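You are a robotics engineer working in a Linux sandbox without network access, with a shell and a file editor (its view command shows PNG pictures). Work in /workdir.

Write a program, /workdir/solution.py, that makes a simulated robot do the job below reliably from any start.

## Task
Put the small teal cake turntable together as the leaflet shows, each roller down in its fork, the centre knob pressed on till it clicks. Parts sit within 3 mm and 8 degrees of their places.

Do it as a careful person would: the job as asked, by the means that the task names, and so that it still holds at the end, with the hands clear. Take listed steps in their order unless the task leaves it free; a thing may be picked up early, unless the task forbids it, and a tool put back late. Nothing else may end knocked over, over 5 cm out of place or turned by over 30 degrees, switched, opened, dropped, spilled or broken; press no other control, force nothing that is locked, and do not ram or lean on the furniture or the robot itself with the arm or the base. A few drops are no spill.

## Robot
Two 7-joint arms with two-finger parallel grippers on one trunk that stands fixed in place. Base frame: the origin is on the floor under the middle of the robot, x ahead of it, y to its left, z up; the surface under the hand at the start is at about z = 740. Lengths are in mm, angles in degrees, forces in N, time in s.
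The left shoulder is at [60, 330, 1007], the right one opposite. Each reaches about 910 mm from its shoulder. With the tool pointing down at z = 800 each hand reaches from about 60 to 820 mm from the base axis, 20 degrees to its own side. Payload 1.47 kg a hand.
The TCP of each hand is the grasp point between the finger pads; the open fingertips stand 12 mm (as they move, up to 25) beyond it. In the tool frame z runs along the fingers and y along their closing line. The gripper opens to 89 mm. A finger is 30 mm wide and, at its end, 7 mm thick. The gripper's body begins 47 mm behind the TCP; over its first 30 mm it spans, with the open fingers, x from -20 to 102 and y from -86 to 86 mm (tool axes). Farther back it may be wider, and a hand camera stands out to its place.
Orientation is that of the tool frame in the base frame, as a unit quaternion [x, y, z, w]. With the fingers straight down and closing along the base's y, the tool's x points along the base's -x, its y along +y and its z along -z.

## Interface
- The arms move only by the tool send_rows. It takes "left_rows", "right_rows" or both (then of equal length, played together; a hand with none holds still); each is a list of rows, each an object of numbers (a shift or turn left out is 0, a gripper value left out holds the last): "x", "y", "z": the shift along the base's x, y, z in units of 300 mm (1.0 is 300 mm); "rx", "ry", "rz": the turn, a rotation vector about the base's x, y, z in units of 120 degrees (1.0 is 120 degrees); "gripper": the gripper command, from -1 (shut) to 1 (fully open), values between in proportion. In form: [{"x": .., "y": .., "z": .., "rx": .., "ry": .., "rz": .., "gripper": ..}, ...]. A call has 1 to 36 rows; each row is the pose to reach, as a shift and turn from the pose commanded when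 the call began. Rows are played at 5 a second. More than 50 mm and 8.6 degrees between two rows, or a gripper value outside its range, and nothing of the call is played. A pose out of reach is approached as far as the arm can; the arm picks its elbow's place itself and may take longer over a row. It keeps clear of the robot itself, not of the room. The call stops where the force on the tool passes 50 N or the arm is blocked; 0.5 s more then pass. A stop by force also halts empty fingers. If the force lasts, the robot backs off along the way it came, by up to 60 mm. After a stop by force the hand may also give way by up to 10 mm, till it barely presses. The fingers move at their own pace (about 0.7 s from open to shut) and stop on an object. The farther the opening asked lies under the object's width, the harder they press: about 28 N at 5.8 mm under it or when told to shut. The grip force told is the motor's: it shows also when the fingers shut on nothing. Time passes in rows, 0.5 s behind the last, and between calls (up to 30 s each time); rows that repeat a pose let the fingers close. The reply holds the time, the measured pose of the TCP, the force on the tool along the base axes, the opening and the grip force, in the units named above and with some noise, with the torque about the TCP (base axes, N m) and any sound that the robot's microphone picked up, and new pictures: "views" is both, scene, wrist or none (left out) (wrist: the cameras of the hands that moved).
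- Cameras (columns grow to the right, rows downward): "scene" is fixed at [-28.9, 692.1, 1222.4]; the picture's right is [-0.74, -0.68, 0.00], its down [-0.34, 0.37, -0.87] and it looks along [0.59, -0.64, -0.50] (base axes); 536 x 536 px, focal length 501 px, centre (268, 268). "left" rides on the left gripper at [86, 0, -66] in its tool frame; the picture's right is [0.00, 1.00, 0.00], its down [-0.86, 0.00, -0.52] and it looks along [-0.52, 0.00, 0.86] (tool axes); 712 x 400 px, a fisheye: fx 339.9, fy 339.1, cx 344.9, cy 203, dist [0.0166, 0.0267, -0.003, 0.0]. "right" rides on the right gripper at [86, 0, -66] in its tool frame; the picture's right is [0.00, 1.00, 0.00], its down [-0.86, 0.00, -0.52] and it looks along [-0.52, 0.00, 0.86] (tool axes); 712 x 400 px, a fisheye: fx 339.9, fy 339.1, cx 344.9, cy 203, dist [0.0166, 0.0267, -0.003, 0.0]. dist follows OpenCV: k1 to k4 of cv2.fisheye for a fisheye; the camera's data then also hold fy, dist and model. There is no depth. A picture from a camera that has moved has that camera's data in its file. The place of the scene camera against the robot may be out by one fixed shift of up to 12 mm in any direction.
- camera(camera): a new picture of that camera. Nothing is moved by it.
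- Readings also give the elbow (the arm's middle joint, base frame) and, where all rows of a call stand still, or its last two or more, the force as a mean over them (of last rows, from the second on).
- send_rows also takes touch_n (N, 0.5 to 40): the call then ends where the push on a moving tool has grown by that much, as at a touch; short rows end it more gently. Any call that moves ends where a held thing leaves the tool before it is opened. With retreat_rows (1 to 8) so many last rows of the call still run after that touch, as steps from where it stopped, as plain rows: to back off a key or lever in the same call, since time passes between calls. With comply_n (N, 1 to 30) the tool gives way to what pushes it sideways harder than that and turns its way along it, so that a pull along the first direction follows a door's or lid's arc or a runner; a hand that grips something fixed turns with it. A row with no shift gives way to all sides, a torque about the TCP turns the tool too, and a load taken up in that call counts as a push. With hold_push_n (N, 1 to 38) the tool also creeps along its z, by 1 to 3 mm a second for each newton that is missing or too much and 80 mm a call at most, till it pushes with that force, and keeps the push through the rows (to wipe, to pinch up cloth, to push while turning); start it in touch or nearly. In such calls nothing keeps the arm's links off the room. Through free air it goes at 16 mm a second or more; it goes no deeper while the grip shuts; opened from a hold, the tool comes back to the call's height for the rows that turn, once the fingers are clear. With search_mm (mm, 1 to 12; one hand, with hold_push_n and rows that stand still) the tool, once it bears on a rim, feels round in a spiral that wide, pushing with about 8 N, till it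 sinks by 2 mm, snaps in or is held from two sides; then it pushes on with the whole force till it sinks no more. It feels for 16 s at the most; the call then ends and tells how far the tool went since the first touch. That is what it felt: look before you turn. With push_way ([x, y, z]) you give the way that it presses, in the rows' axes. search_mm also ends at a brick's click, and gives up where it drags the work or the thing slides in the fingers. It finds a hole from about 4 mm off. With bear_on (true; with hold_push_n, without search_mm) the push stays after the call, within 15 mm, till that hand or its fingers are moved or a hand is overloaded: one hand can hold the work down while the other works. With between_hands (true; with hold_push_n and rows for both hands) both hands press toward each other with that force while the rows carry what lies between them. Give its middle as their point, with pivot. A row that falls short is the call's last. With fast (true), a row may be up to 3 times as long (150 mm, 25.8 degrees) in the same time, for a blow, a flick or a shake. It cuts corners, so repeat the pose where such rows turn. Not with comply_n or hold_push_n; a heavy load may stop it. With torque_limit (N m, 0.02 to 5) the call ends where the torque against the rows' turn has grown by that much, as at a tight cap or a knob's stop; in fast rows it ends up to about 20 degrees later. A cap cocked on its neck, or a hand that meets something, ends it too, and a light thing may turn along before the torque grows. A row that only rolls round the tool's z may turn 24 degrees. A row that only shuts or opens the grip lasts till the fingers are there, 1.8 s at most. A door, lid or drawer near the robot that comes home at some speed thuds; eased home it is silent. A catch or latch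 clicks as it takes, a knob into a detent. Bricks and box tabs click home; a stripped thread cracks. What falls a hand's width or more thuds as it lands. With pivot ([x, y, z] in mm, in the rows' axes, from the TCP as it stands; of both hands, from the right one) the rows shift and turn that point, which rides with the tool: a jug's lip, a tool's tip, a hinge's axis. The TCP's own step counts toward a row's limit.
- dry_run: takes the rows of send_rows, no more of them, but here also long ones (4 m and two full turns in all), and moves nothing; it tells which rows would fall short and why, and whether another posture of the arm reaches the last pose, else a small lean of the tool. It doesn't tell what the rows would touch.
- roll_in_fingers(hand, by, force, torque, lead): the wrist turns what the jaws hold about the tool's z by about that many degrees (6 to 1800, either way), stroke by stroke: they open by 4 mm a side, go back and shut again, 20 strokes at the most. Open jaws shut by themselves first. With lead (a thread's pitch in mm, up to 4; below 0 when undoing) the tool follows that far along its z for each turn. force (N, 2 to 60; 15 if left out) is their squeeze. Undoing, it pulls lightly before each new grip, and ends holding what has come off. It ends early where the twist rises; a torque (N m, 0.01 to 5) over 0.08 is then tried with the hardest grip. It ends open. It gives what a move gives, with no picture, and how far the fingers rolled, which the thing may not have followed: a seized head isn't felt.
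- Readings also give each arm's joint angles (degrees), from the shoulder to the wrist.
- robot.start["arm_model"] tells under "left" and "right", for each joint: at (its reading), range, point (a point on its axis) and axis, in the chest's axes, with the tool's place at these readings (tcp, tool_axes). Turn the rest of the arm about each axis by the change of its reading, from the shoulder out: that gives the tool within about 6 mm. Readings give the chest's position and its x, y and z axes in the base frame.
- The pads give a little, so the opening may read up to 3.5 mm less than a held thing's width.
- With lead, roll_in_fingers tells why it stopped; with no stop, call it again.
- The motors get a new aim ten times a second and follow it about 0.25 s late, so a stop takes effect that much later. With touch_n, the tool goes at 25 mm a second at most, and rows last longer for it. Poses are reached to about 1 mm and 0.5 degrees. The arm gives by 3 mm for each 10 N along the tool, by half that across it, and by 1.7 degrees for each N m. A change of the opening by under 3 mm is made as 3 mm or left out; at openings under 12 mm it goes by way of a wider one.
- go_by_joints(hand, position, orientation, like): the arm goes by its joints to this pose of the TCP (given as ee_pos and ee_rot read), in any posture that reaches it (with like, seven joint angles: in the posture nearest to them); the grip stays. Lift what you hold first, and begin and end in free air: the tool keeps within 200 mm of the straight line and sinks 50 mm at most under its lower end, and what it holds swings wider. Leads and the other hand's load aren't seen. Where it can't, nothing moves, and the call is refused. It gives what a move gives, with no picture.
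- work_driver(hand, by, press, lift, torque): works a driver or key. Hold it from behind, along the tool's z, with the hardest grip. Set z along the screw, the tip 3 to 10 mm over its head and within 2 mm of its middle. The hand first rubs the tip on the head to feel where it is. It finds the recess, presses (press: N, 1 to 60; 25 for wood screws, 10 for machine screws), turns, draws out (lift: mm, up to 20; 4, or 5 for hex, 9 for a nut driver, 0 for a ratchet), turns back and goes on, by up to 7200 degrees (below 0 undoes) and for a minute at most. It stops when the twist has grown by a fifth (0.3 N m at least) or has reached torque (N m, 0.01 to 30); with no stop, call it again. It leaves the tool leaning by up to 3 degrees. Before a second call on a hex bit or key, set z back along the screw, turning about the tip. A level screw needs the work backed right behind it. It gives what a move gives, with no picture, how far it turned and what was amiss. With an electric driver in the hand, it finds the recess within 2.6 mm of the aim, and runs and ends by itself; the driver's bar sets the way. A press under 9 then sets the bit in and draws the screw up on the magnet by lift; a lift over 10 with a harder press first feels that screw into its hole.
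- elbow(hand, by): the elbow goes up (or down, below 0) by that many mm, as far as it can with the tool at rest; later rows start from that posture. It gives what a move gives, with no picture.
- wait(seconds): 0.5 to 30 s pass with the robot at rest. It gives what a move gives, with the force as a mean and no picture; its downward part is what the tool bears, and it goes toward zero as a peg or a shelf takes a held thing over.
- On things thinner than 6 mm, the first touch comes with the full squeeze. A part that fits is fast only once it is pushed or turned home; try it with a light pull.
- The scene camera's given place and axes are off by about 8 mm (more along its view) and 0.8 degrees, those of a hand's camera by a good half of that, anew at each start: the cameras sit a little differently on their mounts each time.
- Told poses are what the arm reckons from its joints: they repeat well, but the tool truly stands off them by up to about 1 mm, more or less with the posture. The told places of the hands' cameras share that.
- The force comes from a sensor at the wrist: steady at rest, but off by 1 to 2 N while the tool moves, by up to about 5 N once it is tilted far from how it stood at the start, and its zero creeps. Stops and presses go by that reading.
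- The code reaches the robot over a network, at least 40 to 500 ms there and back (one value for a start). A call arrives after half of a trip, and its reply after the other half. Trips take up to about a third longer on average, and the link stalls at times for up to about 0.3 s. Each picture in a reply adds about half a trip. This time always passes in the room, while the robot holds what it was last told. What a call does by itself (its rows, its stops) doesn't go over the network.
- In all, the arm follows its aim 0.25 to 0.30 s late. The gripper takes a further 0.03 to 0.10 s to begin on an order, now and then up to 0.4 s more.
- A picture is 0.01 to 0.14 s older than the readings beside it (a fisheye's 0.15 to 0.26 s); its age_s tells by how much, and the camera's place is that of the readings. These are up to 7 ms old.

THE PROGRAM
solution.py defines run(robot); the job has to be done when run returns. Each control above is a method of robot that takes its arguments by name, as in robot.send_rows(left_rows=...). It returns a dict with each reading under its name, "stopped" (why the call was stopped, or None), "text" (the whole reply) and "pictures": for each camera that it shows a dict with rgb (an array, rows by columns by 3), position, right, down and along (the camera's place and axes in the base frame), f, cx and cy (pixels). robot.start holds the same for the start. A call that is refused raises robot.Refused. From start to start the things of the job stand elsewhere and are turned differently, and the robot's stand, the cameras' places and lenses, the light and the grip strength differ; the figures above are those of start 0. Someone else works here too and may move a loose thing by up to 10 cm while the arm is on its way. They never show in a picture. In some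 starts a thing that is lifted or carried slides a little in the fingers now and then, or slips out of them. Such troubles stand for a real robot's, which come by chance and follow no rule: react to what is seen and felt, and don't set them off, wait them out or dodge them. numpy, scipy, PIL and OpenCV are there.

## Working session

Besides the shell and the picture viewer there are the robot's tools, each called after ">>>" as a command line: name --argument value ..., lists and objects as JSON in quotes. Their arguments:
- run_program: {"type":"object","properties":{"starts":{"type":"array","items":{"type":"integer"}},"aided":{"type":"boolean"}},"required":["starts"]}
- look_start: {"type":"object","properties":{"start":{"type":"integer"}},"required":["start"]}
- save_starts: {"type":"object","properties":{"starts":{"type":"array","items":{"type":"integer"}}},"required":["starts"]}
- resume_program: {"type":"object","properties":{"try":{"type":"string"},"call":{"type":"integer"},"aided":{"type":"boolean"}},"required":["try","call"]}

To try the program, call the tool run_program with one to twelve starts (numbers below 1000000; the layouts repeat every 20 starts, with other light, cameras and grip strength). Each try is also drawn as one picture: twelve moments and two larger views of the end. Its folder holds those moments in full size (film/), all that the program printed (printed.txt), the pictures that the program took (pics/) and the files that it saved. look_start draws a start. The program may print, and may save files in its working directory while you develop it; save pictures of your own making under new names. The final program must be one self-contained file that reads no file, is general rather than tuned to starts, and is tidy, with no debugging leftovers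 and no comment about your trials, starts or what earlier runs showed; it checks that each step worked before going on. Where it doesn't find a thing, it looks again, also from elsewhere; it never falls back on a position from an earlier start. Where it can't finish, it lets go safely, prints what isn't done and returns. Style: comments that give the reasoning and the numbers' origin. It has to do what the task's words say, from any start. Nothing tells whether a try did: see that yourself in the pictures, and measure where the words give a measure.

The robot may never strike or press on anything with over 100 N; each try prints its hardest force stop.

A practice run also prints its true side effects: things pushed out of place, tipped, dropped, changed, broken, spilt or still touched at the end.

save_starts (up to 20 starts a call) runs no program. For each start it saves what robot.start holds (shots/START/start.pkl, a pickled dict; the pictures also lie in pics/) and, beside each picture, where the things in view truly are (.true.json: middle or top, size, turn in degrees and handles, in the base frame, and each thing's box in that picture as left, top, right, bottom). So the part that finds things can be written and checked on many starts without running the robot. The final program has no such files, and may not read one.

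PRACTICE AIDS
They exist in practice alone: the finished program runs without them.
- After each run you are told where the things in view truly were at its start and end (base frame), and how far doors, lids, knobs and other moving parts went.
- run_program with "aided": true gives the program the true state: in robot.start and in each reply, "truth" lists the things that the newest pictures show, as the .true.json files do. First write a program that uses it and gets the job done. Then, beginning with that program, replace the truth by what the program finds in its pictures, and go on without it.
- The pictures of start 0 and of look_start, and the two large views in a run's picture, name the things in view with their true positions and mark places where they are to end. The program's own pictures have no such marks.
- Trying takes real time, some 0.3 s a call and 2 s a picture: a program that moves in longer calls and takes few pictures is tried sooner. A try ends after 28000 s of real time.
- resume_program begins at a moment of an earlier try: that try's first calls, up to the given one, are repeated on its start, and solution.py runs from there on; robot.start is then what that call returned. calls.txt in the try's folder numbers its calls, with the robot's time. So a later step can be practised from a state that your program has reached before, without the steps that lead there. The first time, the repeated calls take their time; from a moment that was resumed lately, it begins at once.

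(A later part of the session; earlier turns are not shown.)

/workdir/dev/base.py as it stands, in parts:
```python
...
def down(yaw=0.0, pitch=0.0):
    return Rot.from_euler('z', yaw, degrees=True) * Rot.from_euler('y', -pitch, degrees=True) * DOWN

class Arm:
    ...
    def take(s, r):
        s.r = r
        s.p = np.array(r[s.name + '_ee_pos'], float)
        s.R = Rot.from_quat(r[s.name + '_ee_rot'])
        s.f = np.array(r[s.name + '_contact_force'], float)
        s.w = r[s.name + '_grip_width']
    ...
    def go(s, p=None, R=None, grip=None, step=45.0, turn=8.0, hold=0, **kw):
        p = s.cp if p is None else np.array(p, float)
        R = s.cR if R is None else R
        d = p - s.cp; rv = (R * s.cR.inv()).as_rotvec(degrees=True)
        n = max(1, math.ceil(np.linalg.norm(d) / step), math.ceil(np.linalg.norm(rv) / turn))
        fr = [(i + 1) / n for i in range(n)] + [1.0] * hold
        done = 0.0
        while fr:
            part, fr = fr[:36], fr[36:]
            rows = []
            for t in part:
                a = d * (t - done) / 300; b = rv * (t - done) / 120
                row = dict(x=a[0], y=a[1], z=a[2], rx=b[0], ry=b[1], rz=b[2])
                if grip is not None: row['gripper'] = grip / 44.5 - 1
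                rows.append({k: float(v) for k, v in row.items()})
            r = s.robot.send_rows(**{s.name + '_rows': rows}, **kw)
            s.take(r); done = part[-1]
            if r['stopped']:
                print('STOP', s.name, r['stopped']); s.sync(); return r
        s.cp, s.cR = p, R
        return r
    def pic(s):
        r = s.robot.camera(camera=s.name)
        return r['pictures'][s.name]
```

```bash
cd /workdir; ls runs/002_start0 runs/002_start0/pics | head -40; cat runs/002_start0/calls.txt | head -8; python3 -c "
import pickle,cv2,numpy as np
o=pickle.load(open('runs/002_start0/ex1.pkl','rb'))
rows=[]
for z in (935,805):
    rows.append(np.hstack([o[f'leaf_{y}_{z}']['rgb'][::-1,::-1][60:,40:680] for y in (130,25,-80)]))
cv2.imwrite('dev/a.png',np.vstack(rows)[:,:,::-1])
"
```

```text
runs/002_start0:
calls.txt
ex1.pkl
film
film.png
pics
printed.txt
solution.py

runs/002_start0/pics:
000_left.json
000_left.png
000_right.json
000_right.png
000_scene.json
000_scene.png
005_right.json
005_right.png
007_right.json
007_right.png
010_right.json
010_right.png
012_right.json
012_right.png
014_right.json
014_right.png
017_right.json
017_right.png
020_right.json
020_right.png
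023_right.json
023_right.png
026_right.json
026_right.png
028_right.json
028_right.png
032_right.json
032_right.png
036_left.json
036_left.png
1 1.2 s send_rows
2 2.3 s send_rows
3 5.5 s send_rows
4 5.7 s camera
5 8.6 s send_rows
6 8.7 s camera
7 10.7 s send_rows
8 10.9 s camera
```

View /workdir/dev/a.png

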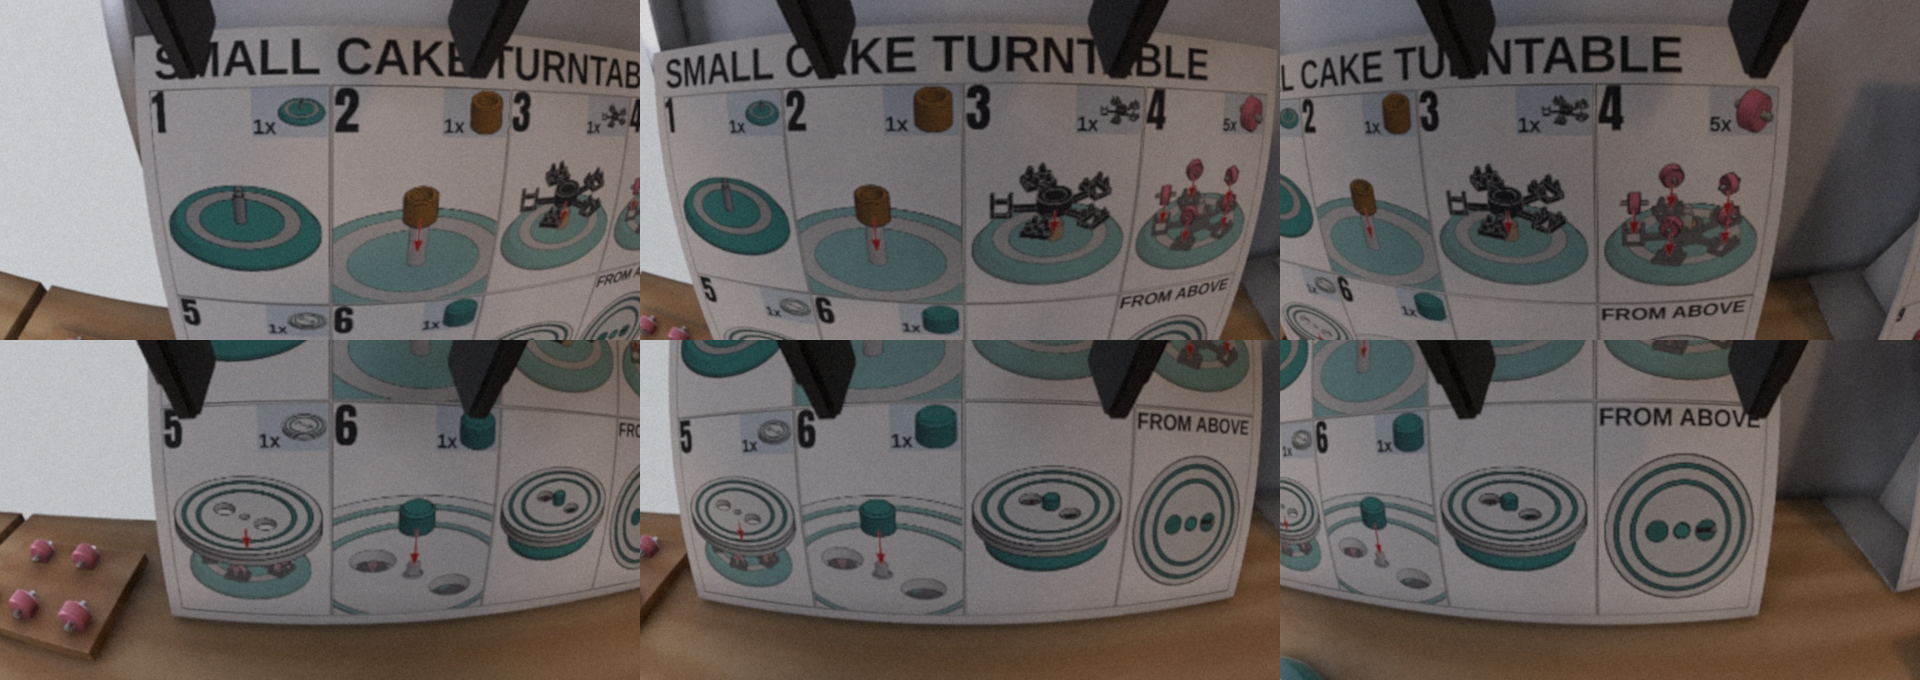

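```bash
cd /workdir; python3 -c "
import pickle,cv2,numpy as np
o=pickle.load(open('runs/002_start0/ex1.pkl','rb'))
k=['cage','cage2','bush','knob','foot','platter','rollers','rollers2']
rows=[np.hstack([o[k[i]]['rgb'],o[k[i+1]]['rgb']]) for i in range(0,8,2)]
cv2.imwrite('dev/a.png',np.vstack(rows)[:,:,::-1])
"
```

```text
(no output)
```

View /workdir/dev/a.png

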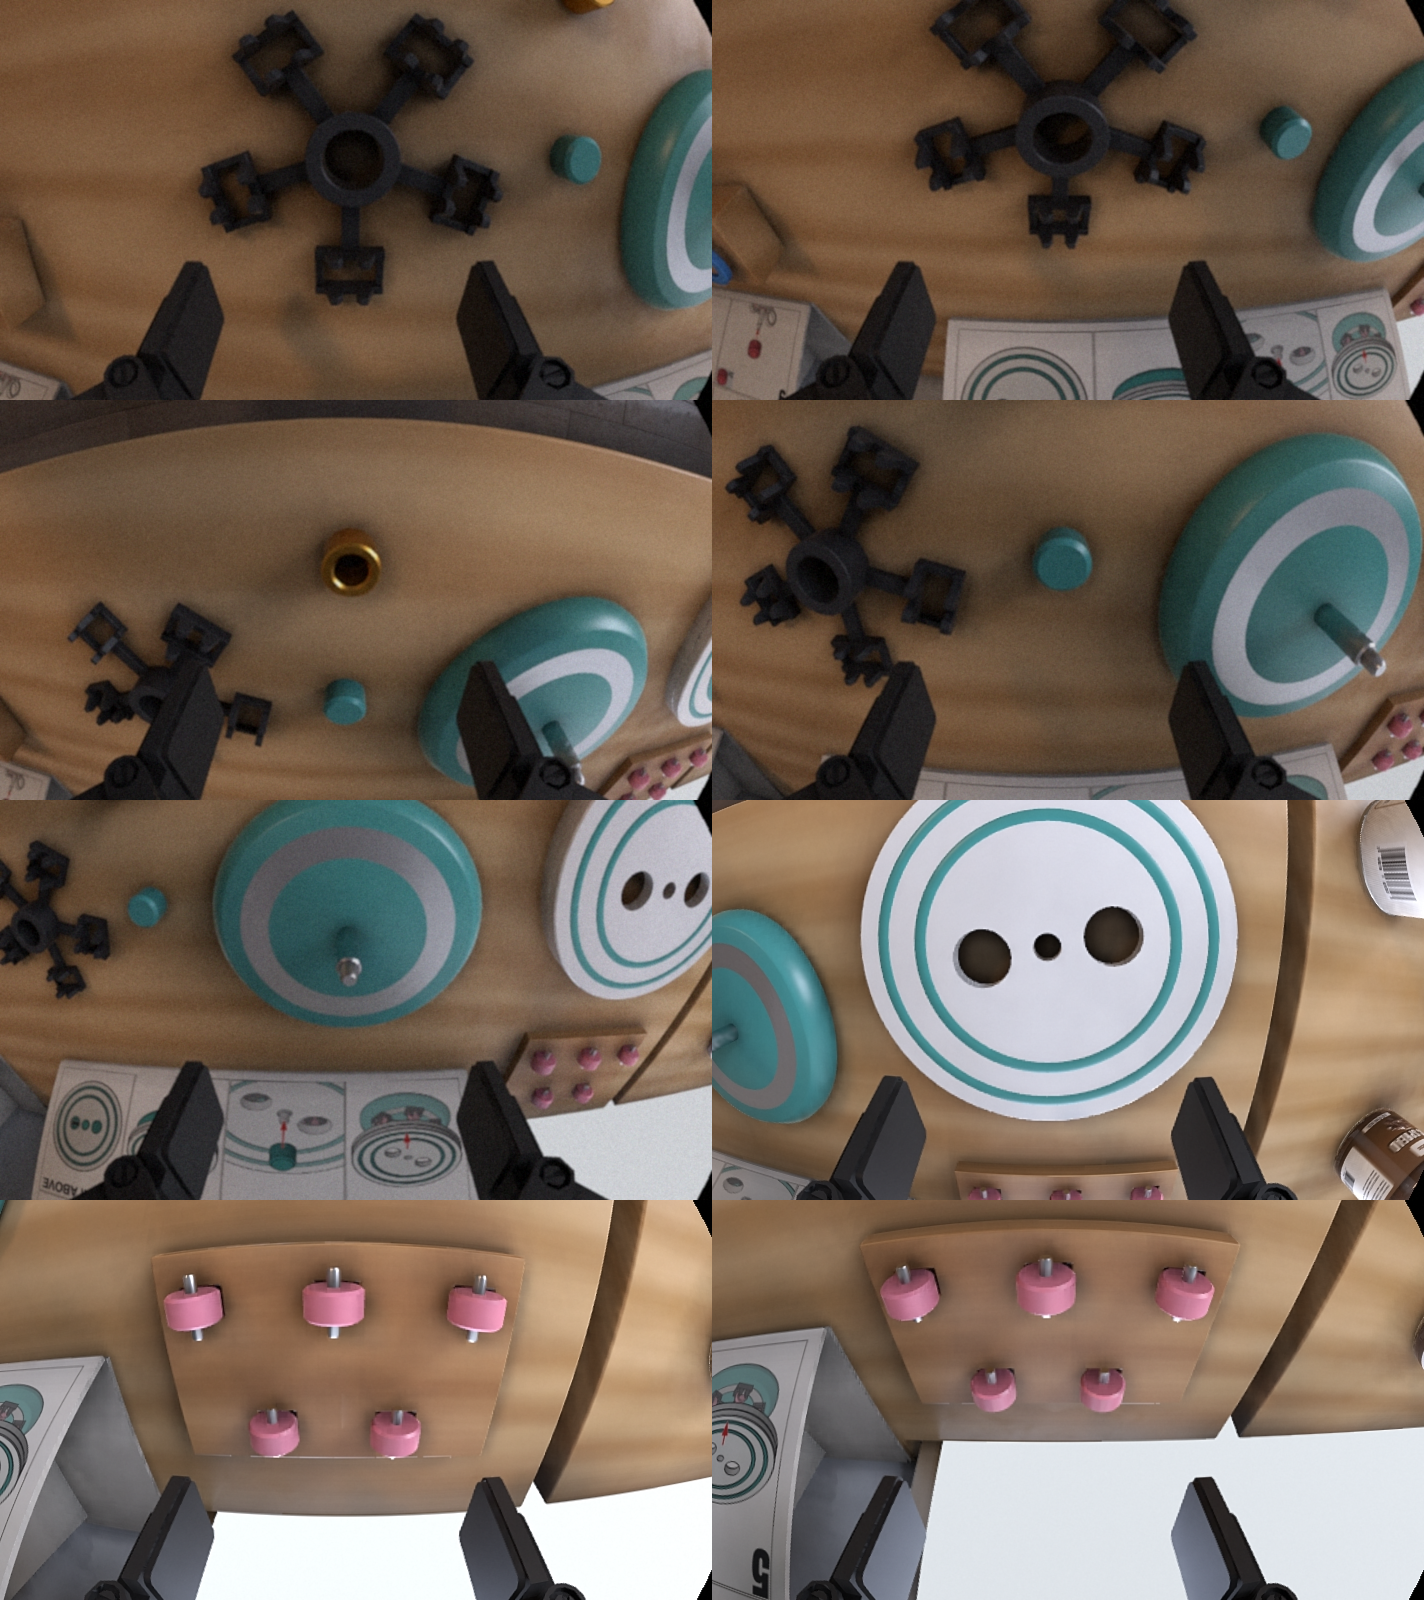

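```bash
cd /workdir; python3 - <<'EOF'
s=open('dev/base.py').read()
s=s.replace("""        d = p - s.cp; rv = (R * s.cR.inv()).as_rotvec(degrees=True)""","""        d = p - s.p; rv = (R * s.R.inv()).as_rotvec(degrees=True)""")
s=s.replace("""        return r['pictures'][s.name]
""","""        s.take(r)
        q = dict(r['pictures'][s.name]); q['tcp'] = s.p; q['quat'] = s.R.as_quat(); q['w'] = s.w; q['joints']=r[s.name+'_joint angles']
        return q

def look(a, target, dist, yaw, pitch, off=0, grip=None):
    R = down(yaw, pitch)
    along = R.apply(Rot.from_euler('y', -off, degrees=True).inv().apply([-0.517, 0, 0.856]))
    p = np.array(target) - along * dist - R.apply([86, 0, -66])
    r = a.go(p, R, hold=2, grip=grip)
    print(a.name, p.round(1), a.p, yaw, pitch, r['stopped'])
    return a.pic()
""")
open('dev/base.py','w').write(s)
EOF
cat > dev/ex2.py <<'EOF'
def run(robot):
    L, Rr = Arm(robot, 'left'), Arm(robot, 'right')
    T = {t['name']: np.array(t['centre']) for t in robot.start['truth']}
    out = {}
    Rr.go([400, -150, 1000])
    i = 0
    for d, yaw, pitch in [(230,0,0),(230,0,-30),(180,0,-15),(230,45,-15),(230,90,-15),(200,90,10),(230,-45,-15),(230,-90,-15),(200,-60,10),(300,0,-15),(190,0,20),(140,0,0)]:
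        out[f'Lplat{i}'] = look(L, T['small platter'], d, yaw, pitch, 0 if d>170 else 8); i += 1
    i = 0
    L.go(L.p+[0,0,80])
    for d, yaw, pitch in [(200,0,0),(200,0,-30),(200,-60,0),(200,60,0),(150,0,30),(150,0,45)]:
        out[f'Lfoot{i}'] = look(L, T['turntable foot']+[0,0,5], d, yaw, pitch, 0 if d>170 else 15); i += 1
    L.go([400, 250, 950], down(0))
    for yaw in (0, 90):
        L.go([400, 250, 950], down(yaw))
        for g in (89, 60, 34, 22, 0):
            L.go(grip=g, hold=5)
            print('open', g, L.w)
            out[f'Lself{yaw}_{g}'] = L.pic()
            out[f'grip{yaw}_{g}'] = look(Rr, [400, 250, 985], 260, 90, 59, 0)
            out[f'grip{yaw}_{g}']['other'] = (L.p, L.R.as_quat(), L.w)
    Rr.go([400, -150, 1000], down(0))
    pickle.dump(out, open('ex.pkl', 'wb'))
EOF
cat dev/base.py dev/ex2.py > solution.py
```

```text
(no output)
```

>>> run_program --starts '[0]' --aided true

```text
start 0: the program crashed; ended at 4 s after 3 calls; force stops 0; side effects: none; picture: runs/003_start0/film.png
truly, at the start (base frame, mm): turntable foot middle [503.0, 128.0, 771.0], turned -84.0 degrees; bronze bush middle [404.0, 7.0, 749.0], turned -75.0 degrees; roller cage middle [487.0, -100.0, 749.0], turned -1.0 degrees; turntable roller middle [623.0, 407.0, 759.0], turned -90.0 degrees; turntable roller middle [623.0, 353.0, 759.0], turned -90.0 degrees; turntable roller middle [622.0, 299.0, 759.0], turned -90.0 degrees; turntable roller middle [681.0, 379.0, 759.0], turned -90.0 degrees; turntable roller middle [680.0, 325.0, 759.0], turned -90.0 degrees; small platter middle [457.0, 342.0, 749.0], turned 100.0 degrees; centre knob middle [485.0, 5.0, 747.0], turned 159.0 degrees; turntable leaflet middle [719.0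, 25.0, 883.0], turned -90.0 degrees; cocoa tin middle [382.0, 580.0, 804.0], turned -90.0 degrees; silicone seal middle [545.0, -329.0, 784.0], turned -90.0 degrees; roller holder middle [652.0, 353.0, 746.0], turned -90.0 degrees; nozzle holder middle [545.0, -365.0, 762.0], turned -90.0 degrees; star nozzle middle [545.0, -399.0, 774.0], turned -90.0 degrees
truly, at the end (base frame, mm): turntable foot middle [503.0, 128.0, 771.0], turned -84.0 degrees; bronze bush middle [404.0, 7.0, 749.0], turned -75.0 degrees; roller cage middle [487.0, -100.0, 749.0], turned -1.0 degrees; turntable roller middle [623.0, 407.0, 759.0], turned -90.0 degrees; turntable roller middle [623.0, 353.0, 759.0], turned -90.0 degrees; turntable roller middle [622.0, 299.0, 759.0], turned -90.0 degrees; turntable roller middle [681.0, 379.0, 759.0], turned -90.0 degrees; turntable roller middle [680.0, 325.0, 759.0], turned -90.0 degrees; small platter middle [457.0, 342.0, 749.0], turned 100.0 degrees; centre knob middle [485.0, 5.0, 747.0], turned 159.0 degrees; cocoa tin middle [382.0, 580.0, 804.0], turned -90.0 degrees; roller holder middle [652.0, 353.0, 746.0], turned -90.0 degrees; silicone seal middle [545.0, -329.0, 784.0], turned -90.0 degrees; nozzle holder middle [545.0, -365.0, 762.0], turned -90.0 degrees; choc spread jar middle [622.0, 630.0, 796.0], turned -90.0 degrees; nozzle ring middle [435.0, -410.0, 751.0], turned -90.0 degrees
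left [424.1 342.  879.9] [423.5 342.2 880. ] 0 0 None
Traceback (most recent call last):
  File "solution.py", line 62, in run
    out[f'Lplat{i}'] = look(L, T['small platter'], d, yaw, pitch, 0 if d>170 else 8); i += 1
                       ~~~~^^^^^^^^^^^^^^^^^^^^^^^^^^^^^^^^^^^^^^^^^^^^^^^^^^^^^^^^^
  File "solution.py", line 54, in look
    return a.pic()
           ~~~~~^^
  File "solution.py", line 44, in pic
    s.take(r)
    ~~~~~~^^^
  File "solution.py", line 15, in take
    s.p = np.array(r[s.name + '_ee_pos'], float)
                   ~^^^^^^^^^^^^^^^^^^^^
KeyError: 'left_ee_pos'
```

```bash
cd /workdir; python3 - <<'EOF'
s=open('dev/base.py').read()
s=s.replace("""        s.take(r)
        q = dict""","""        q = dict""").replace("q['joints']=r[","q['joints']=s.r[")
open('dev/base.py','w').write(s)
EOF
cat dev/base.py dev/ex2.py > solution.py
```

```text
(no output)
```

>>> run_program --starts '[0]' --aided true

```text
start 0: the program ran to its end; ended at 92 s after 82 calls; force stops 0; side effects: none; picture: runs/004_start0/film.png
truly, at the start (base frame, mm): turntable foot middle [503.0, 128.0, 771.0], turned -84.0 degrees; bronze bush middle [404.0, 7.0, 749.0], turned -75.0 degrees; roller cage middle [487.0, -100.0, 749.0], turned -1.0 degrees; turntable roller middle [623.0, 407.0, 759.0], turned -90.0 degrees; turntable roller middle [623.0, 353.0, 759.0], turned -90.0 degrees; turntable roller middle [622.0, 299.0, 759.0], turned -90.0 degrees; turntable roller middle [681.0, 379.0, 759.0], turned -90.0 degrees; turntable roller middle [680.0, 325.0, 759.0], turned -90.0 degrees; small platter middle [457.0, 342.0, 749.0], turned 100.0 degrees; centre knob middle [485.0, 5.0, 747.0], turned 159.0 degrees; turntable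 leaflet middle [719.0, 25.0, 883.0], turned -90.0 degrees; cocoa tin middle [382.0, 580.0, 804.0], turned -90.0 degrees; silicone seal middle [545.0, -329.0, 784.0], turned -90.0 degrees; roller holder middle [652.0, 353.0, 746.0], turned -90.0 degrees; nozzle holder middle [545.0, -365.0, 762.0], turned -90.0 degrees; star nozzle middle [545.0, -399.0, 774.0], turned -90.0 degrees
truly, at the end (base frame, mm): turntable foot middle [503.0, 128.0, 771.0], turned -84.0 degrees; bronze bush middle [404.0, 7.0, 749.0], turned -75.0 degrees; roller cage middle [487.0, -100.0, 749.0], turned -1.0 degrees; turntable roller middle [623.0, 407.0, 759.0], turned -90.0 degrees; turntable roller middle [623.0, 353.0, 759.0], turned -90.0 degrees; turntable roller middle [622.0, 299.0, 759.0], turned -90.0 degrees; turntable roller middle [681.0, 379.0, 759.0], turned -90.0 degrees; turntable roller middle [680.0, 325.0, 759.0], turned -90.0 degrees; small platter middle [457.0, 342.0, 749.0], turned 100.0 degrees; centre knob middle [485.0, 5.0, 747.0], turned 159.0 degrees; silicone seal middle [545.0, -329.0, 784.0], turned -90.0 degrees; roller holder middle [652.0, 353.0, 746.0], turned -90.0 degrees; nozzle holder middle [545.0, -365.0, 762.0], turned -90.0 degrees; cocoa tin middle [382.0, 580.0, 804.0], turned -90.0 degrees; nozzle ring middle [435.0, -410.0, 751.0], turned -90.0 degrees; star nozzle middle [545.0, -399.0, 774.0], turned -90.0 degrees
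left [424.1 342.  879.9] [423.6 342.  879.6] 0 0 None
left [493.9 342.  878.8] [494.7 341.8 879.1] 0 -30 None
left [473.  342.  835.9] [473.2 342.4 835.9] 0 -15 None
left [458.5 343.5 883.9] [458.3 343.4 883.5] 45 -15 None
left [457.  344.1 883.9] [456.7 344.  884.2] 90 -15 None
left [457.  306.6 849.6] [457.2 306.8 849.5] 90 10 None
left [458.5 340.5 883.9] [458.6 340.1 883.8] -45 -15 None
left [457.  339.9 883.9] [456.3 338.8 884.4] -90 -15 None
left [439.3 372.7 849.6] [454.7 339.4 883.6] -60 10 None
left [439.6 342.  951.2] [439.9 341.7 952.2] 0 -15 None
left [412.5 342.  835.6] [412.6 342.1 835.1] 0 20 None
left [488.  342.  811.7] [487.8 342.1 811.8] 0 0 None
left [485.6 128.  881.2] [485.8 127.7 880.8] 0 0 None
left [540.5 128.  875.8] [541.  128.2 876.1] 0 -30 None
left [494.3 143.1 881.2] [494.7 143.3 880.7] -60 0 None
left [494.3 112.9 881.2] [493.5 112.9 881.3] 60 0 None
left [502.3 128.  865.8] [502.7 128.1 866.3] 0 30 None
left [479.1 128.  862.6] [479.4 127.9 861.9] 0 45 None
open 89 88.7
right [ 400.    90.9 1024.1] [ 399.7   78.4 1022.6] 90 59 None
open 60 59.9
right [ 400.    90.9 1024.1] [ 399.8   81.  1023. ] 90 59 None
open 34 34.0
right [ 400.    90.9 1024.1] [ 398.7   81.3 1022.9] 90 59 None
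open 22 22.0
right [ 400.    90.9 1024.1] [ 398.7   81.1 1023.1] 90 59 None
open 0 0.0
right [ 400.    90.9 1024.1] [ 398.7   81.1 1023.1] 90 59 None
open 89 88.7
right [ 400.    90.9 1024.1] [ 398.7   81.1 1023.1] 90 59 None
open 60 59.9
right [ 400.    90.9 1024.1] [ 398.7   81.1 1023.1] 90 59 None
open 34 34.0
right [ 400.    90.9 1024.1] [ 398.7   81.1 1023.1] 90 59 None
open 22 22.0
right [ 400.    90.9 1024.1] [ 398.8   81.1 1023.1] 90 59 None
open 0 0.0
right [ 400.    90.9 1024.1] [ 398.7   81.1 1023.1] 90 59 None
```

```bash
cd /workdir; python3 -c "
import pickle,cv2,numpy as np
o=pickle.load(open('runs/004_start0/ex.pkl','rb'))
for k,v in o.items():
    if k[:2] in('Lp','Lf') or k.endswith('_89'): print(k,v['joints'],v['quat'].round(3))
rows=[np.hstack([o[f'grip{y}_{g}']['rgb'][::-1,::-1][:,170:560] for g in (89,60,34,0)]) for y in (0,90)]
cv2.imwrite('dev/a.png',np.vstack(rows)[:,:,::-1])
"
```

```text
Lplat0 [47.0, -19.3, -48.4, 145.6, -19.1, 49.2, -167.0] [ 0.     1.     0.    -0.001]
Lplat1 [134.7, -34.8, -125.9, 99.5, -21.8, 90.6, -163.1] [ 0.001  0.966 -0.001 -0.257]
Lplat2 [120.0, -23.2, -118.1, 123.1, -22.1, 63.6, -164.2] [-0.001  0.991  0.001 -0.133]
Lplat3 [108.0, -3.5, -114.0, 128.5, 6.7, 61.8, -144.5] [-0.379  0.917 -0.048 -0.118]
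Lplat4 [106.0, 12.0, -116.5, 137.0, 31.4, 55.7, -120.9] [-0.701  0.701 -0.093 -0.091]
Lplat5 [101.5, 24.4, -94.4, 139.9, 20.7, 45.2, -98.6] [ 0.705 -0.704 -0.061 -0.06 ]
Lplat6 [105.7, -65.1, -79.6, 122.9, -62.5, 99.7, -175.0] [ 0.377  0.917  0.051 -0.12 ]
Lplat7 [127.5, -115.8, -52.2, 122.6, -93.5, 149.3, -175.3] [ 0.464  0.876  0.059 -0.117]
Lplat8 [126.9, -116.3, -52.3, 123.5, -93.6, 149.0, -175.4] [ 0.464  0.877  0.059 -0.111]
Lplat9 [114.7, -94.1, -58.0, 113.9, -65.0, 129.6, -121.2] [ 0.001  0.991  0.    -0.131]
Lplat10 [73.5, -103.5, -79.5, 160.8, -100.6, 93.8, -128.9] [-0.001  0.985 -0.001  0.174]
Lplat11 [99.9, -92.7, -80.9, 130.0, -86.3, 98.5, -130.0] [-0.001  1.    -0.002  0.002]
Lfoot0 [133.9, -81.6, -76.5, 117.6, -76.1, 97.8, -106.2] [-0.003  1.    -0.001 -0.001]
Lfoot1 [157.3, -80.9, -85.3, 70.6, -58.4, 116.3, -124.2] [ 0.001  0.966  0.002 -0.26 ]
Lfoot2 [133.3, -87.1, -73.7, 117.2, -79.7, 102.8, -168.0] [ 0.501  0.866 -0.002  0.001]
Lfoot3 [136.3, -78.3, -78.6, 115.1, -74.7, 95.0, -46.8] [-0.5    0.866 -0.002  0.001]
Lfoot4 [124.4, -77.3, -80.8, 138.7, -104.7, 84.2, -93.7] [-0.001  0.966  0.003  0.258]
Lfoot5 [120.7, -74.1, -83.7, 151.4, -122.2, 83.5, -81.0] [-0.001  0.924  0.     0.383]
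Lself0_89 [105.4, -80.6, -59.9, 135.5, -61.4, 103.2, -113.1] [-0.001  1.    -0.001  0.001]
grip0_89 [135.2, -90.4, -75.5, 132.3, -81.6, 44.6, -175.7] [-0.592  0.653  0.335  0.333]
Lself90_89 [95.5, -64.1, -61.4, 136.9, -51.9, 88.4, -31.7] [-0.705  0.709 -0.001 -0.003]
grip90_89 [139.3, -103.1, -70.9, 132.1, -89.8, 55.8, -175.1] [-0.594  0.647  0.336  0.34 ]
```

View /workdir/dev/a.png

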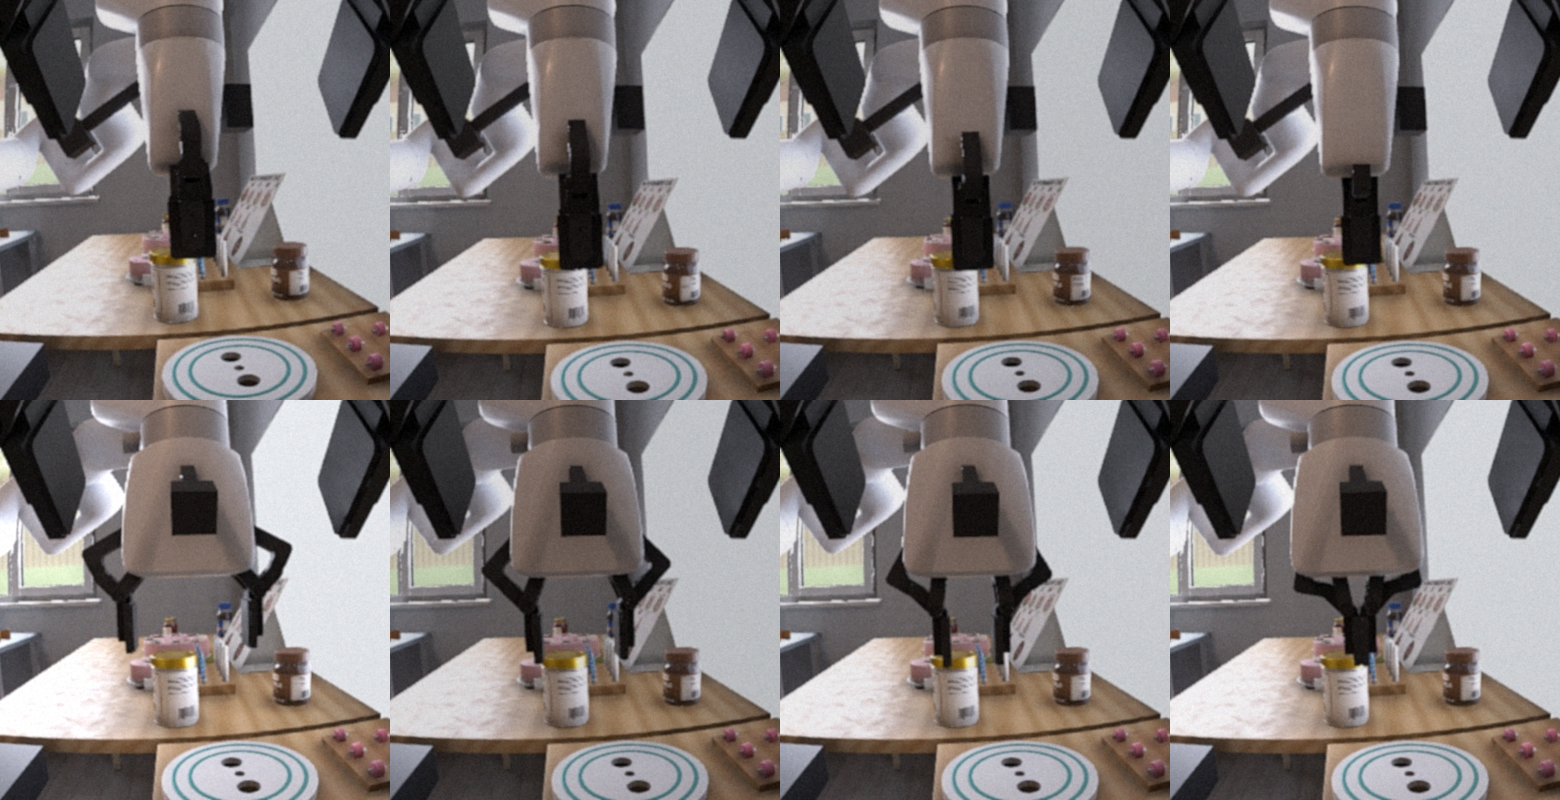

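```bash
cd /workdir
cat > dev/vis.py <<'EOF'
import numpy as np, cv2, pickle
from scipy.spatial.transform import Rotation as Rot
from scipy.optimize import least_squares
from scipy import ndimage as ndi

class View:
    def __init__(s, pic):
        s.pic = pic
        s.rgb = pic['rgb'].astype(np.float32)
        A = np.column_stack([pic['right'], pic['down'], pic['along']])
        u, _, vt = np.linalg.svd(A); s.A0 = u @ vt
        s.c0 = np.array(pic['position'], float)
        s.f = np.array([pic['f'], pic.get('fy', pic['f'])]); s.c = np.array([pic['cx'], pic['cy']])
        s.k = np.array(pic['dist']) if 'dist' in pic else None
        s.he = np.zeros(6)
    def pose(s, he=None):
        he = s.he if he is None else he
        return s.A0 @ Rot.from_rotvec(he[3:6], degrees=True).as_matrix(), s.c0 + s.A0 @ he[:3]
    def project(s, P, he=None):
        A, c = s.pose(he)
        q = (np.asarray(P, float) - c) @ A
        if s.k is None: return q[..., :2] / q[..., 2:] * s.f + s.c
        r = np.hypot(q[..., 0], q[..., 1]) + 1e-9
        t = np.arctan2(r, q[..., 2]); t2 = t * t; k = s.k
        d = t * (1 + t2 * (k[0] + t2 * (k[1] + t2 * (k[2] + t2 * k[3]))))
        f = s.f if he is None or len(he) < 7 else s.f * (1 + he[6] / 100)
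        return q[..., :2] * (d / r)[..., None] * f + s.c
    def rays(s, uv):
        m = (np.asarray(uv, float) - s.c) / s.f
        d = np.linalg.norm(m, axis=-1) + 1e-12; t = d.copy(); k = s.k
        for _ in range(12):
            t2 = t * t; t = d / (1 + t2 * (k[0] + t2 * (k[1] + t2 * (k[2] + t2 * k[3]))))
        q = np.concatenate([m * (np.sin(t) / d)[..., None], np.cos(t)[..., None]], -1)
        return q @ s.pose()[0].T
    def onz(s, uv, z):
        r = s.rays(uv); c = s.pose()[1]
        return c + r * ((z - c[2]) / r[..., 2])[..., None]
    def plane(s, o, ax, ay, half, res):
        g = np.arange(-half[0], half[0] + 1e-6, res); h = np.arange(-half[1], half[1] + 1e-6, res)
        P = np.array(o) + g[None, :, None] * np.array(ax, float) + h[:, None, None] * np.array(ay, float)
        uv = s.project(P).astype(np.float32)
        return cv2.remap(s.rgb, uv[..., 0], uv[..., 1], cv2.INTER_CUBIC)

def circle(c, r, n=72):
    a = np.arange(n) * 2 * np.pi / n
    return np.array(c) + r * np.stack([np.cos(a), np.sin(a), 0 * a], 1)

def find_edges(img, uv, nrm, w, minstep):
    t = np.arange(-w - 1, w + 1.01, 0.25)
    P = uv[:, None] + nrm[:, None] * t[None, :, None]
    prof = ndi.map_coordinates(img, [P[..., 1], P[..., 0]], order=1, cval=np.nan)
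    g = prof[:, 8:] - prof[:, :-8]; tt = t[4:-4]
    ok = np.isfinite(g).all(1); g = np.nan_to_num(g)
    i = g.argmax(1); m = g.max(1)
    wgt = np.clip(g - 0.6 * m[:, None], 0, None) * (abs(tt[None] - tt[i][:, None]) < 2.1)
    off = (wgt * tt).sum(1) / (wgt.sum(1) + 1e-9)
    ok &= (m > minstep) & (i > 0) & (i < len(tt) - 1)
    return uv + nrm * off[:, None], ok
def save(name, im): cv2.imwrite(name, np.clip(im, 0, 255).astype(np.uint8)[:, :, ::-1])
EOF
cat > dev/m1.py <<'EOF'
from vis import *
o=pickle.load(open('../runs/004_start0/ex.pkl','rb'))
v=View(o['Lplat2']); a=v.plane([457,342,759],[0,1,0],[1,0,0],(100,100),0.3)
v=View(o['Lfoot1']); b=v.plane([503,128,760],[0,1,0],[1,0,0],(100,100),0.3)
c=cv2.resize(o['Lfoot5']['rgb'][::-1,::-1][150:400,170:570].astype(np.float32),None,fx=2.668,fy=2.668,interpolation=cv2.INTER_CUBIC)[:667,200:867]
save('a.png',np.hstack([a,b,c]))
EOF
cd dev; python3 m1.py
```

```text
(no output)
```

View /workdir/dev/a.png

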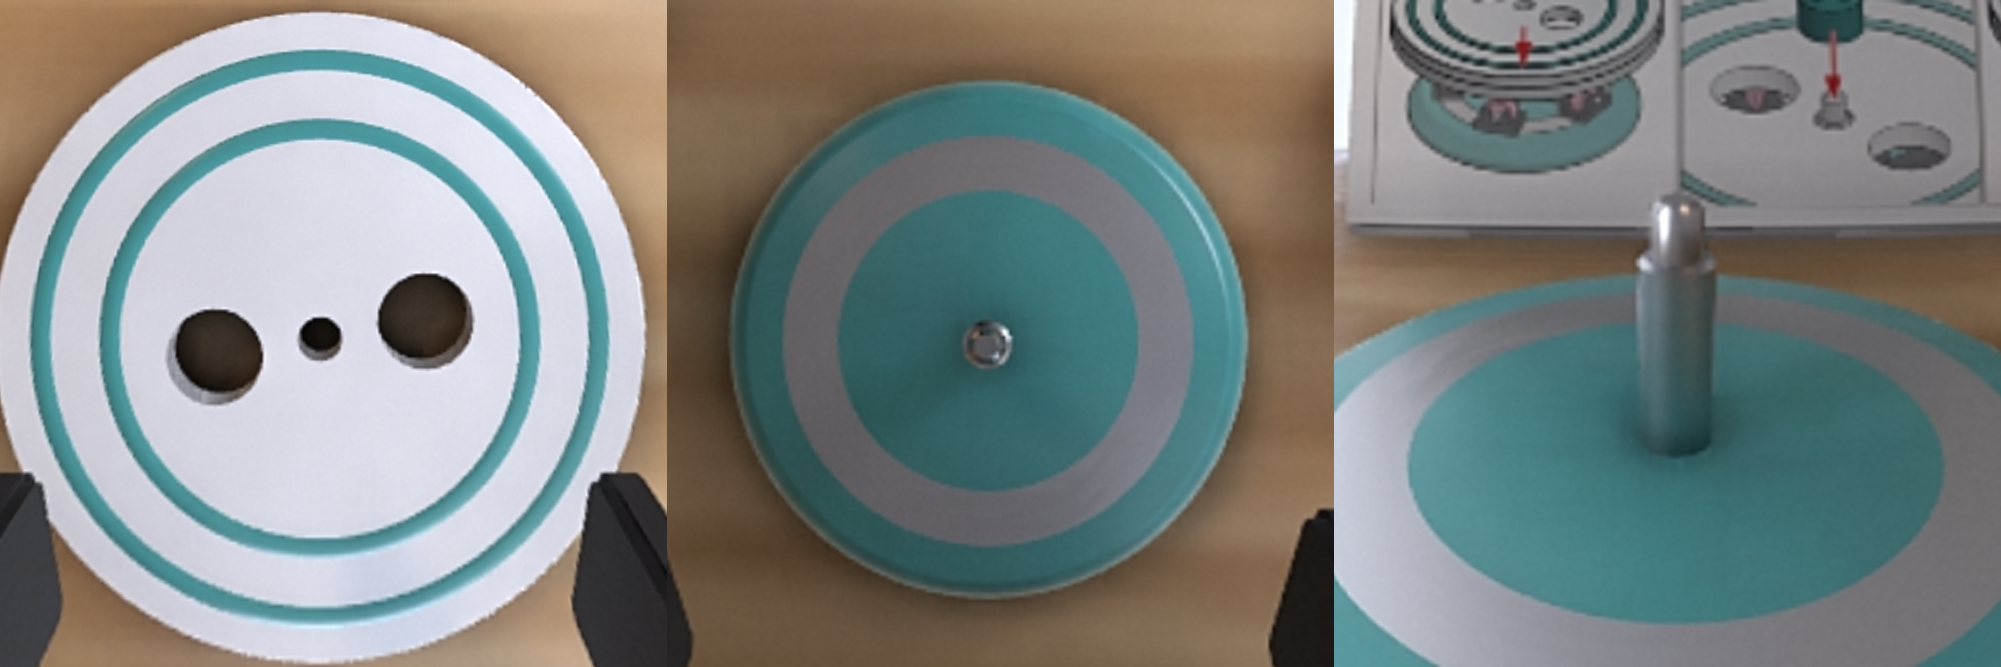

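```bash
cd /workdir/dev; cat > m2.py <<'EOF'
from vis import *
np.set_printoptions(precision=2,suppress=True,linewidth=170)
o=pickle.load(open('../runs/004_start0/ex.pkl','rb'))
keys=[k for k in o if k[:2] in('Lp','Lf')]
V={k:View(o[k]) for k in keys}
def teal(v): return (v.rgb[...,1]-v.rgb[...,0])/(v.rgb[...,1]+v.rgb[...,0]+10)
def red(v): return -v.rgb[...,0]/v.rgb[...,1].mean()
F={k:red(v) for k,v in V.items()}; T={k:teal(v) for k,v in V.items()}
# params: he(7), plat xyz, 4 radii, foot xyz, 2 radii
x=np.r_[np.zeros(7),457,342,758.5,59,65,79,85,503,128,757,45,61]
def curves(x):
    return [('p',x[7:10],x[10],1),('p',x[7:10],x[11],-1),('p',x[7:10],x[12],1),('p',x[7:10],x[13],-1),('f',x[14:17],x[17],-1),('f',x[14:17],x[18],1)]
for w in (16,12,6,3,2):
    obs=[]
    for k,v in V.items():
        for j,(n,c,r,s) in enumerate(curves(x)):
            if n!=k[1]: continue
            uv=v.project(circle(c,r),x[:7]); t=np.roll(uv,-1,0)-np.roll(uv,1,0); nr=np.stack([t[:,1],-t[:,0]],1); nr/=np.linalg.norm(nr,axis=1)[:,None]
            nr*=np.sign(((v.project(circle(c,r+1),x[:7])-uv)*nr).sum(1))[:,None]*s
            q,ok=find_edges(T[k] if w>3 else F[k],uv,nr,w,0.05)
            obs.append((k,j,q,nr,ok))
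    def res(x,split=False):
        C=curves(x)
        r=[((V[k].project(circle(C[j][1],C[j][2]),x[:7])-q)*nr).sum(1)[ok] for k,j,q,nr,ok in obs]
        return r if split else np.concatenate(r+[x[6:7]*PF])
    PF=1e3
    x=least_squares(res,x,loss='cauchy',f_scale=max(0.5,w/6)).x
    print(w,x,np.median(abs(res(x))))
pickle.dump(x[:6],open('heL0.pkl','wb'))
# per view offsets
for k in keys:
    def r2(d):
        C=curves(x)
        return np.concatenate([((V[k].project(circle(C[j][1]+d,C[j][2]),x[:7])-q)*nr).sum(1)[ok] for kk,j,q,nr,ok in obs if kk==k])
    s=least_squares(r2,np.zeros(3),loss='cauchy',f_scale=0.5); print(k,s.x,np.median(abs(s.fun)).round(2))
PF=0
x=least_squares(res,x,loss='cauchy',f_scale=.5).x; print(x,np.median(abs(res(x))))
EOF
python3 m2.py
```

```text
16 [  2.28  -2.87   4.97  -0.44   0.44   0.11   0.   457.   341.82 758.85  58.4   63.53  78.39  83.54 503.73 128.44 760.52  43.57  59.99] 0.23378514514934823
12 [  2.45  -2.63   4.82  -0.38   0.41   0.01   0.   456.99 341.82 758.95  58.5   63.64  78.5   83.66 503.73 128.41 760.54  43.74  60.13] 0.21067359412554892
6 [  2.5   -2.68   4.74  -0.39   0.39  -0.01   0.   456.98 341.81 758.96  58.52  63.68  78.54  83.7  503.72 128.4  760.48  43.77  60.17] 0.20564102867984196
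3 [  2.41  -2.56   4.78  -0.36   0.41  -0.02  -0.   456.95 341.74 759.06  58.19  63.97  78.19  83.97 503.69 128.39 760.57  43.89  59.98] 0.18629939149165212
2 [  2.42  -2.56   4.77  -0.36   0.41  -0.03  -0.   456.95 341.74 759.07  58.19  63.97  78.19  83.97 503.69 128.39 760.57  43.89  59.98] 0.18363995342366235
Lplat0 [-0.08 -0.14 -0.21] 0.12
Lplat1 [ 0.07 -0.04 -0.01] 0.09
Lplat2 [-0.05 -0.02  0.13] 0.12
Lplat3 [-0.12  0.02 -0.09] 0.12
Lplat4 [-0.05 -0.03 -0.01] 0.11
Lplat5 [ 0.16  0.18 -0.2 ] 0.12
Lplat6 [ 0.01 -0.26 -0.06] 0.1
Lplat7 [-0.22  0.36  0.24] 0.1
Lplat8 [0.16 0.02 0.19] 0.11
Lplat9 [ 0.26  0.09 -0.02] 0.1
Lplat10 [ 0.18 -0.07 -0.12] 0.18
Lplat11 [-0.07  0.12  0.06] 0.14
Lfoot0 [-0.12  0.1   0.05] 0.09
Lfoot1 [ 0.28 -0.06  0.16] 0.09
Lfoot2 [-0.09  0.02  0.  ] 0.09
Lfoot3 [-0.16  0.04 -0.02] 0.08
Lfoot4 [ 0.19 -0.23 -0.15] 0.08
Lfoot5 [ 0.12  0.1  -0.03] 0.09
[  2.42  -2.56   4.78  -0.36   0.41  -0.03  -0.03 456.95 341.74 759.08  58.2   63.98  78.21  83.99 503.69 128.39 760.56  43.9   60.  ] 0.1837483705962052
```

```bash
cd /workdir/dev; cat >> vis.py <<'EOF'
def gridded(im, half, res, step=5, lab=2):
    im = np.ascontiguousarray(np.clip(im, 0, 255).astype(np.uint8)); ov = im.copy()
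    for ax in (0, 1):
        for k in range(-int(half[ax] // step), int(half[ax] // step) + 1):
            p = int(round((k * step + half[ax]) / res))
            col = (255, 255, 0) if k % lab == 0 else (0, 255, 255)
            if ax == 0: cv2.line(ov, (p, 0), (p, im.shape[0]), col, 1)
            else: cv2.line(ov, (0, p), (im.shape[1], p), col, 1)
            if k % lab == 0:
                cv2.putText(im, str(k * step), (p + 2, 12) if ax == 0 else (2, p - 2), 0, 0.4, (255, 255, 0), 1)
                cv2.putText(ov, str(k * step), (p + 2, 12) if ax == 0 else (2, p - 2), 0, 0.4, (255, 255, 0), 1)
    return cv2.addWeighted(im, 0.75, ov, 0.25, 0)
EOF
cat > m1.py <<'EOF'
from vis import *
o=pickle.load(open('../runs/004_start0/ex.pkl','rb')); he=pickle.load(open('heL0.pkl','rb'))
def V(k):
    v=View(o[k]); v.he=he; return v
a_=np.radians(100); ax=np.array([np.cos(a_),np.sin(a_),0]); ay=np.array([ax[1],-ax[0],0])
a=gridded(V('Lplat2').plane([456.95,341.74,758.2],ax,ay,(50,20),0.1),(50,20),0.1)
b=gridded(V('Lplat10').plane([456.95,341.74,758.2],ax,ay,(50,20),0.1),(50,20),0.1)
c=gridded(V('Lfoot5').plane([503.69,128.39,780],[0,1,0],[0,0,-1],(20,40),0.1),(20,40),0.1)
im=np.hstack([np.vstack([a,b])[:801],c])
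save('a.png',im)
EOF
python3 m1.py
```

```text
(no output)
```

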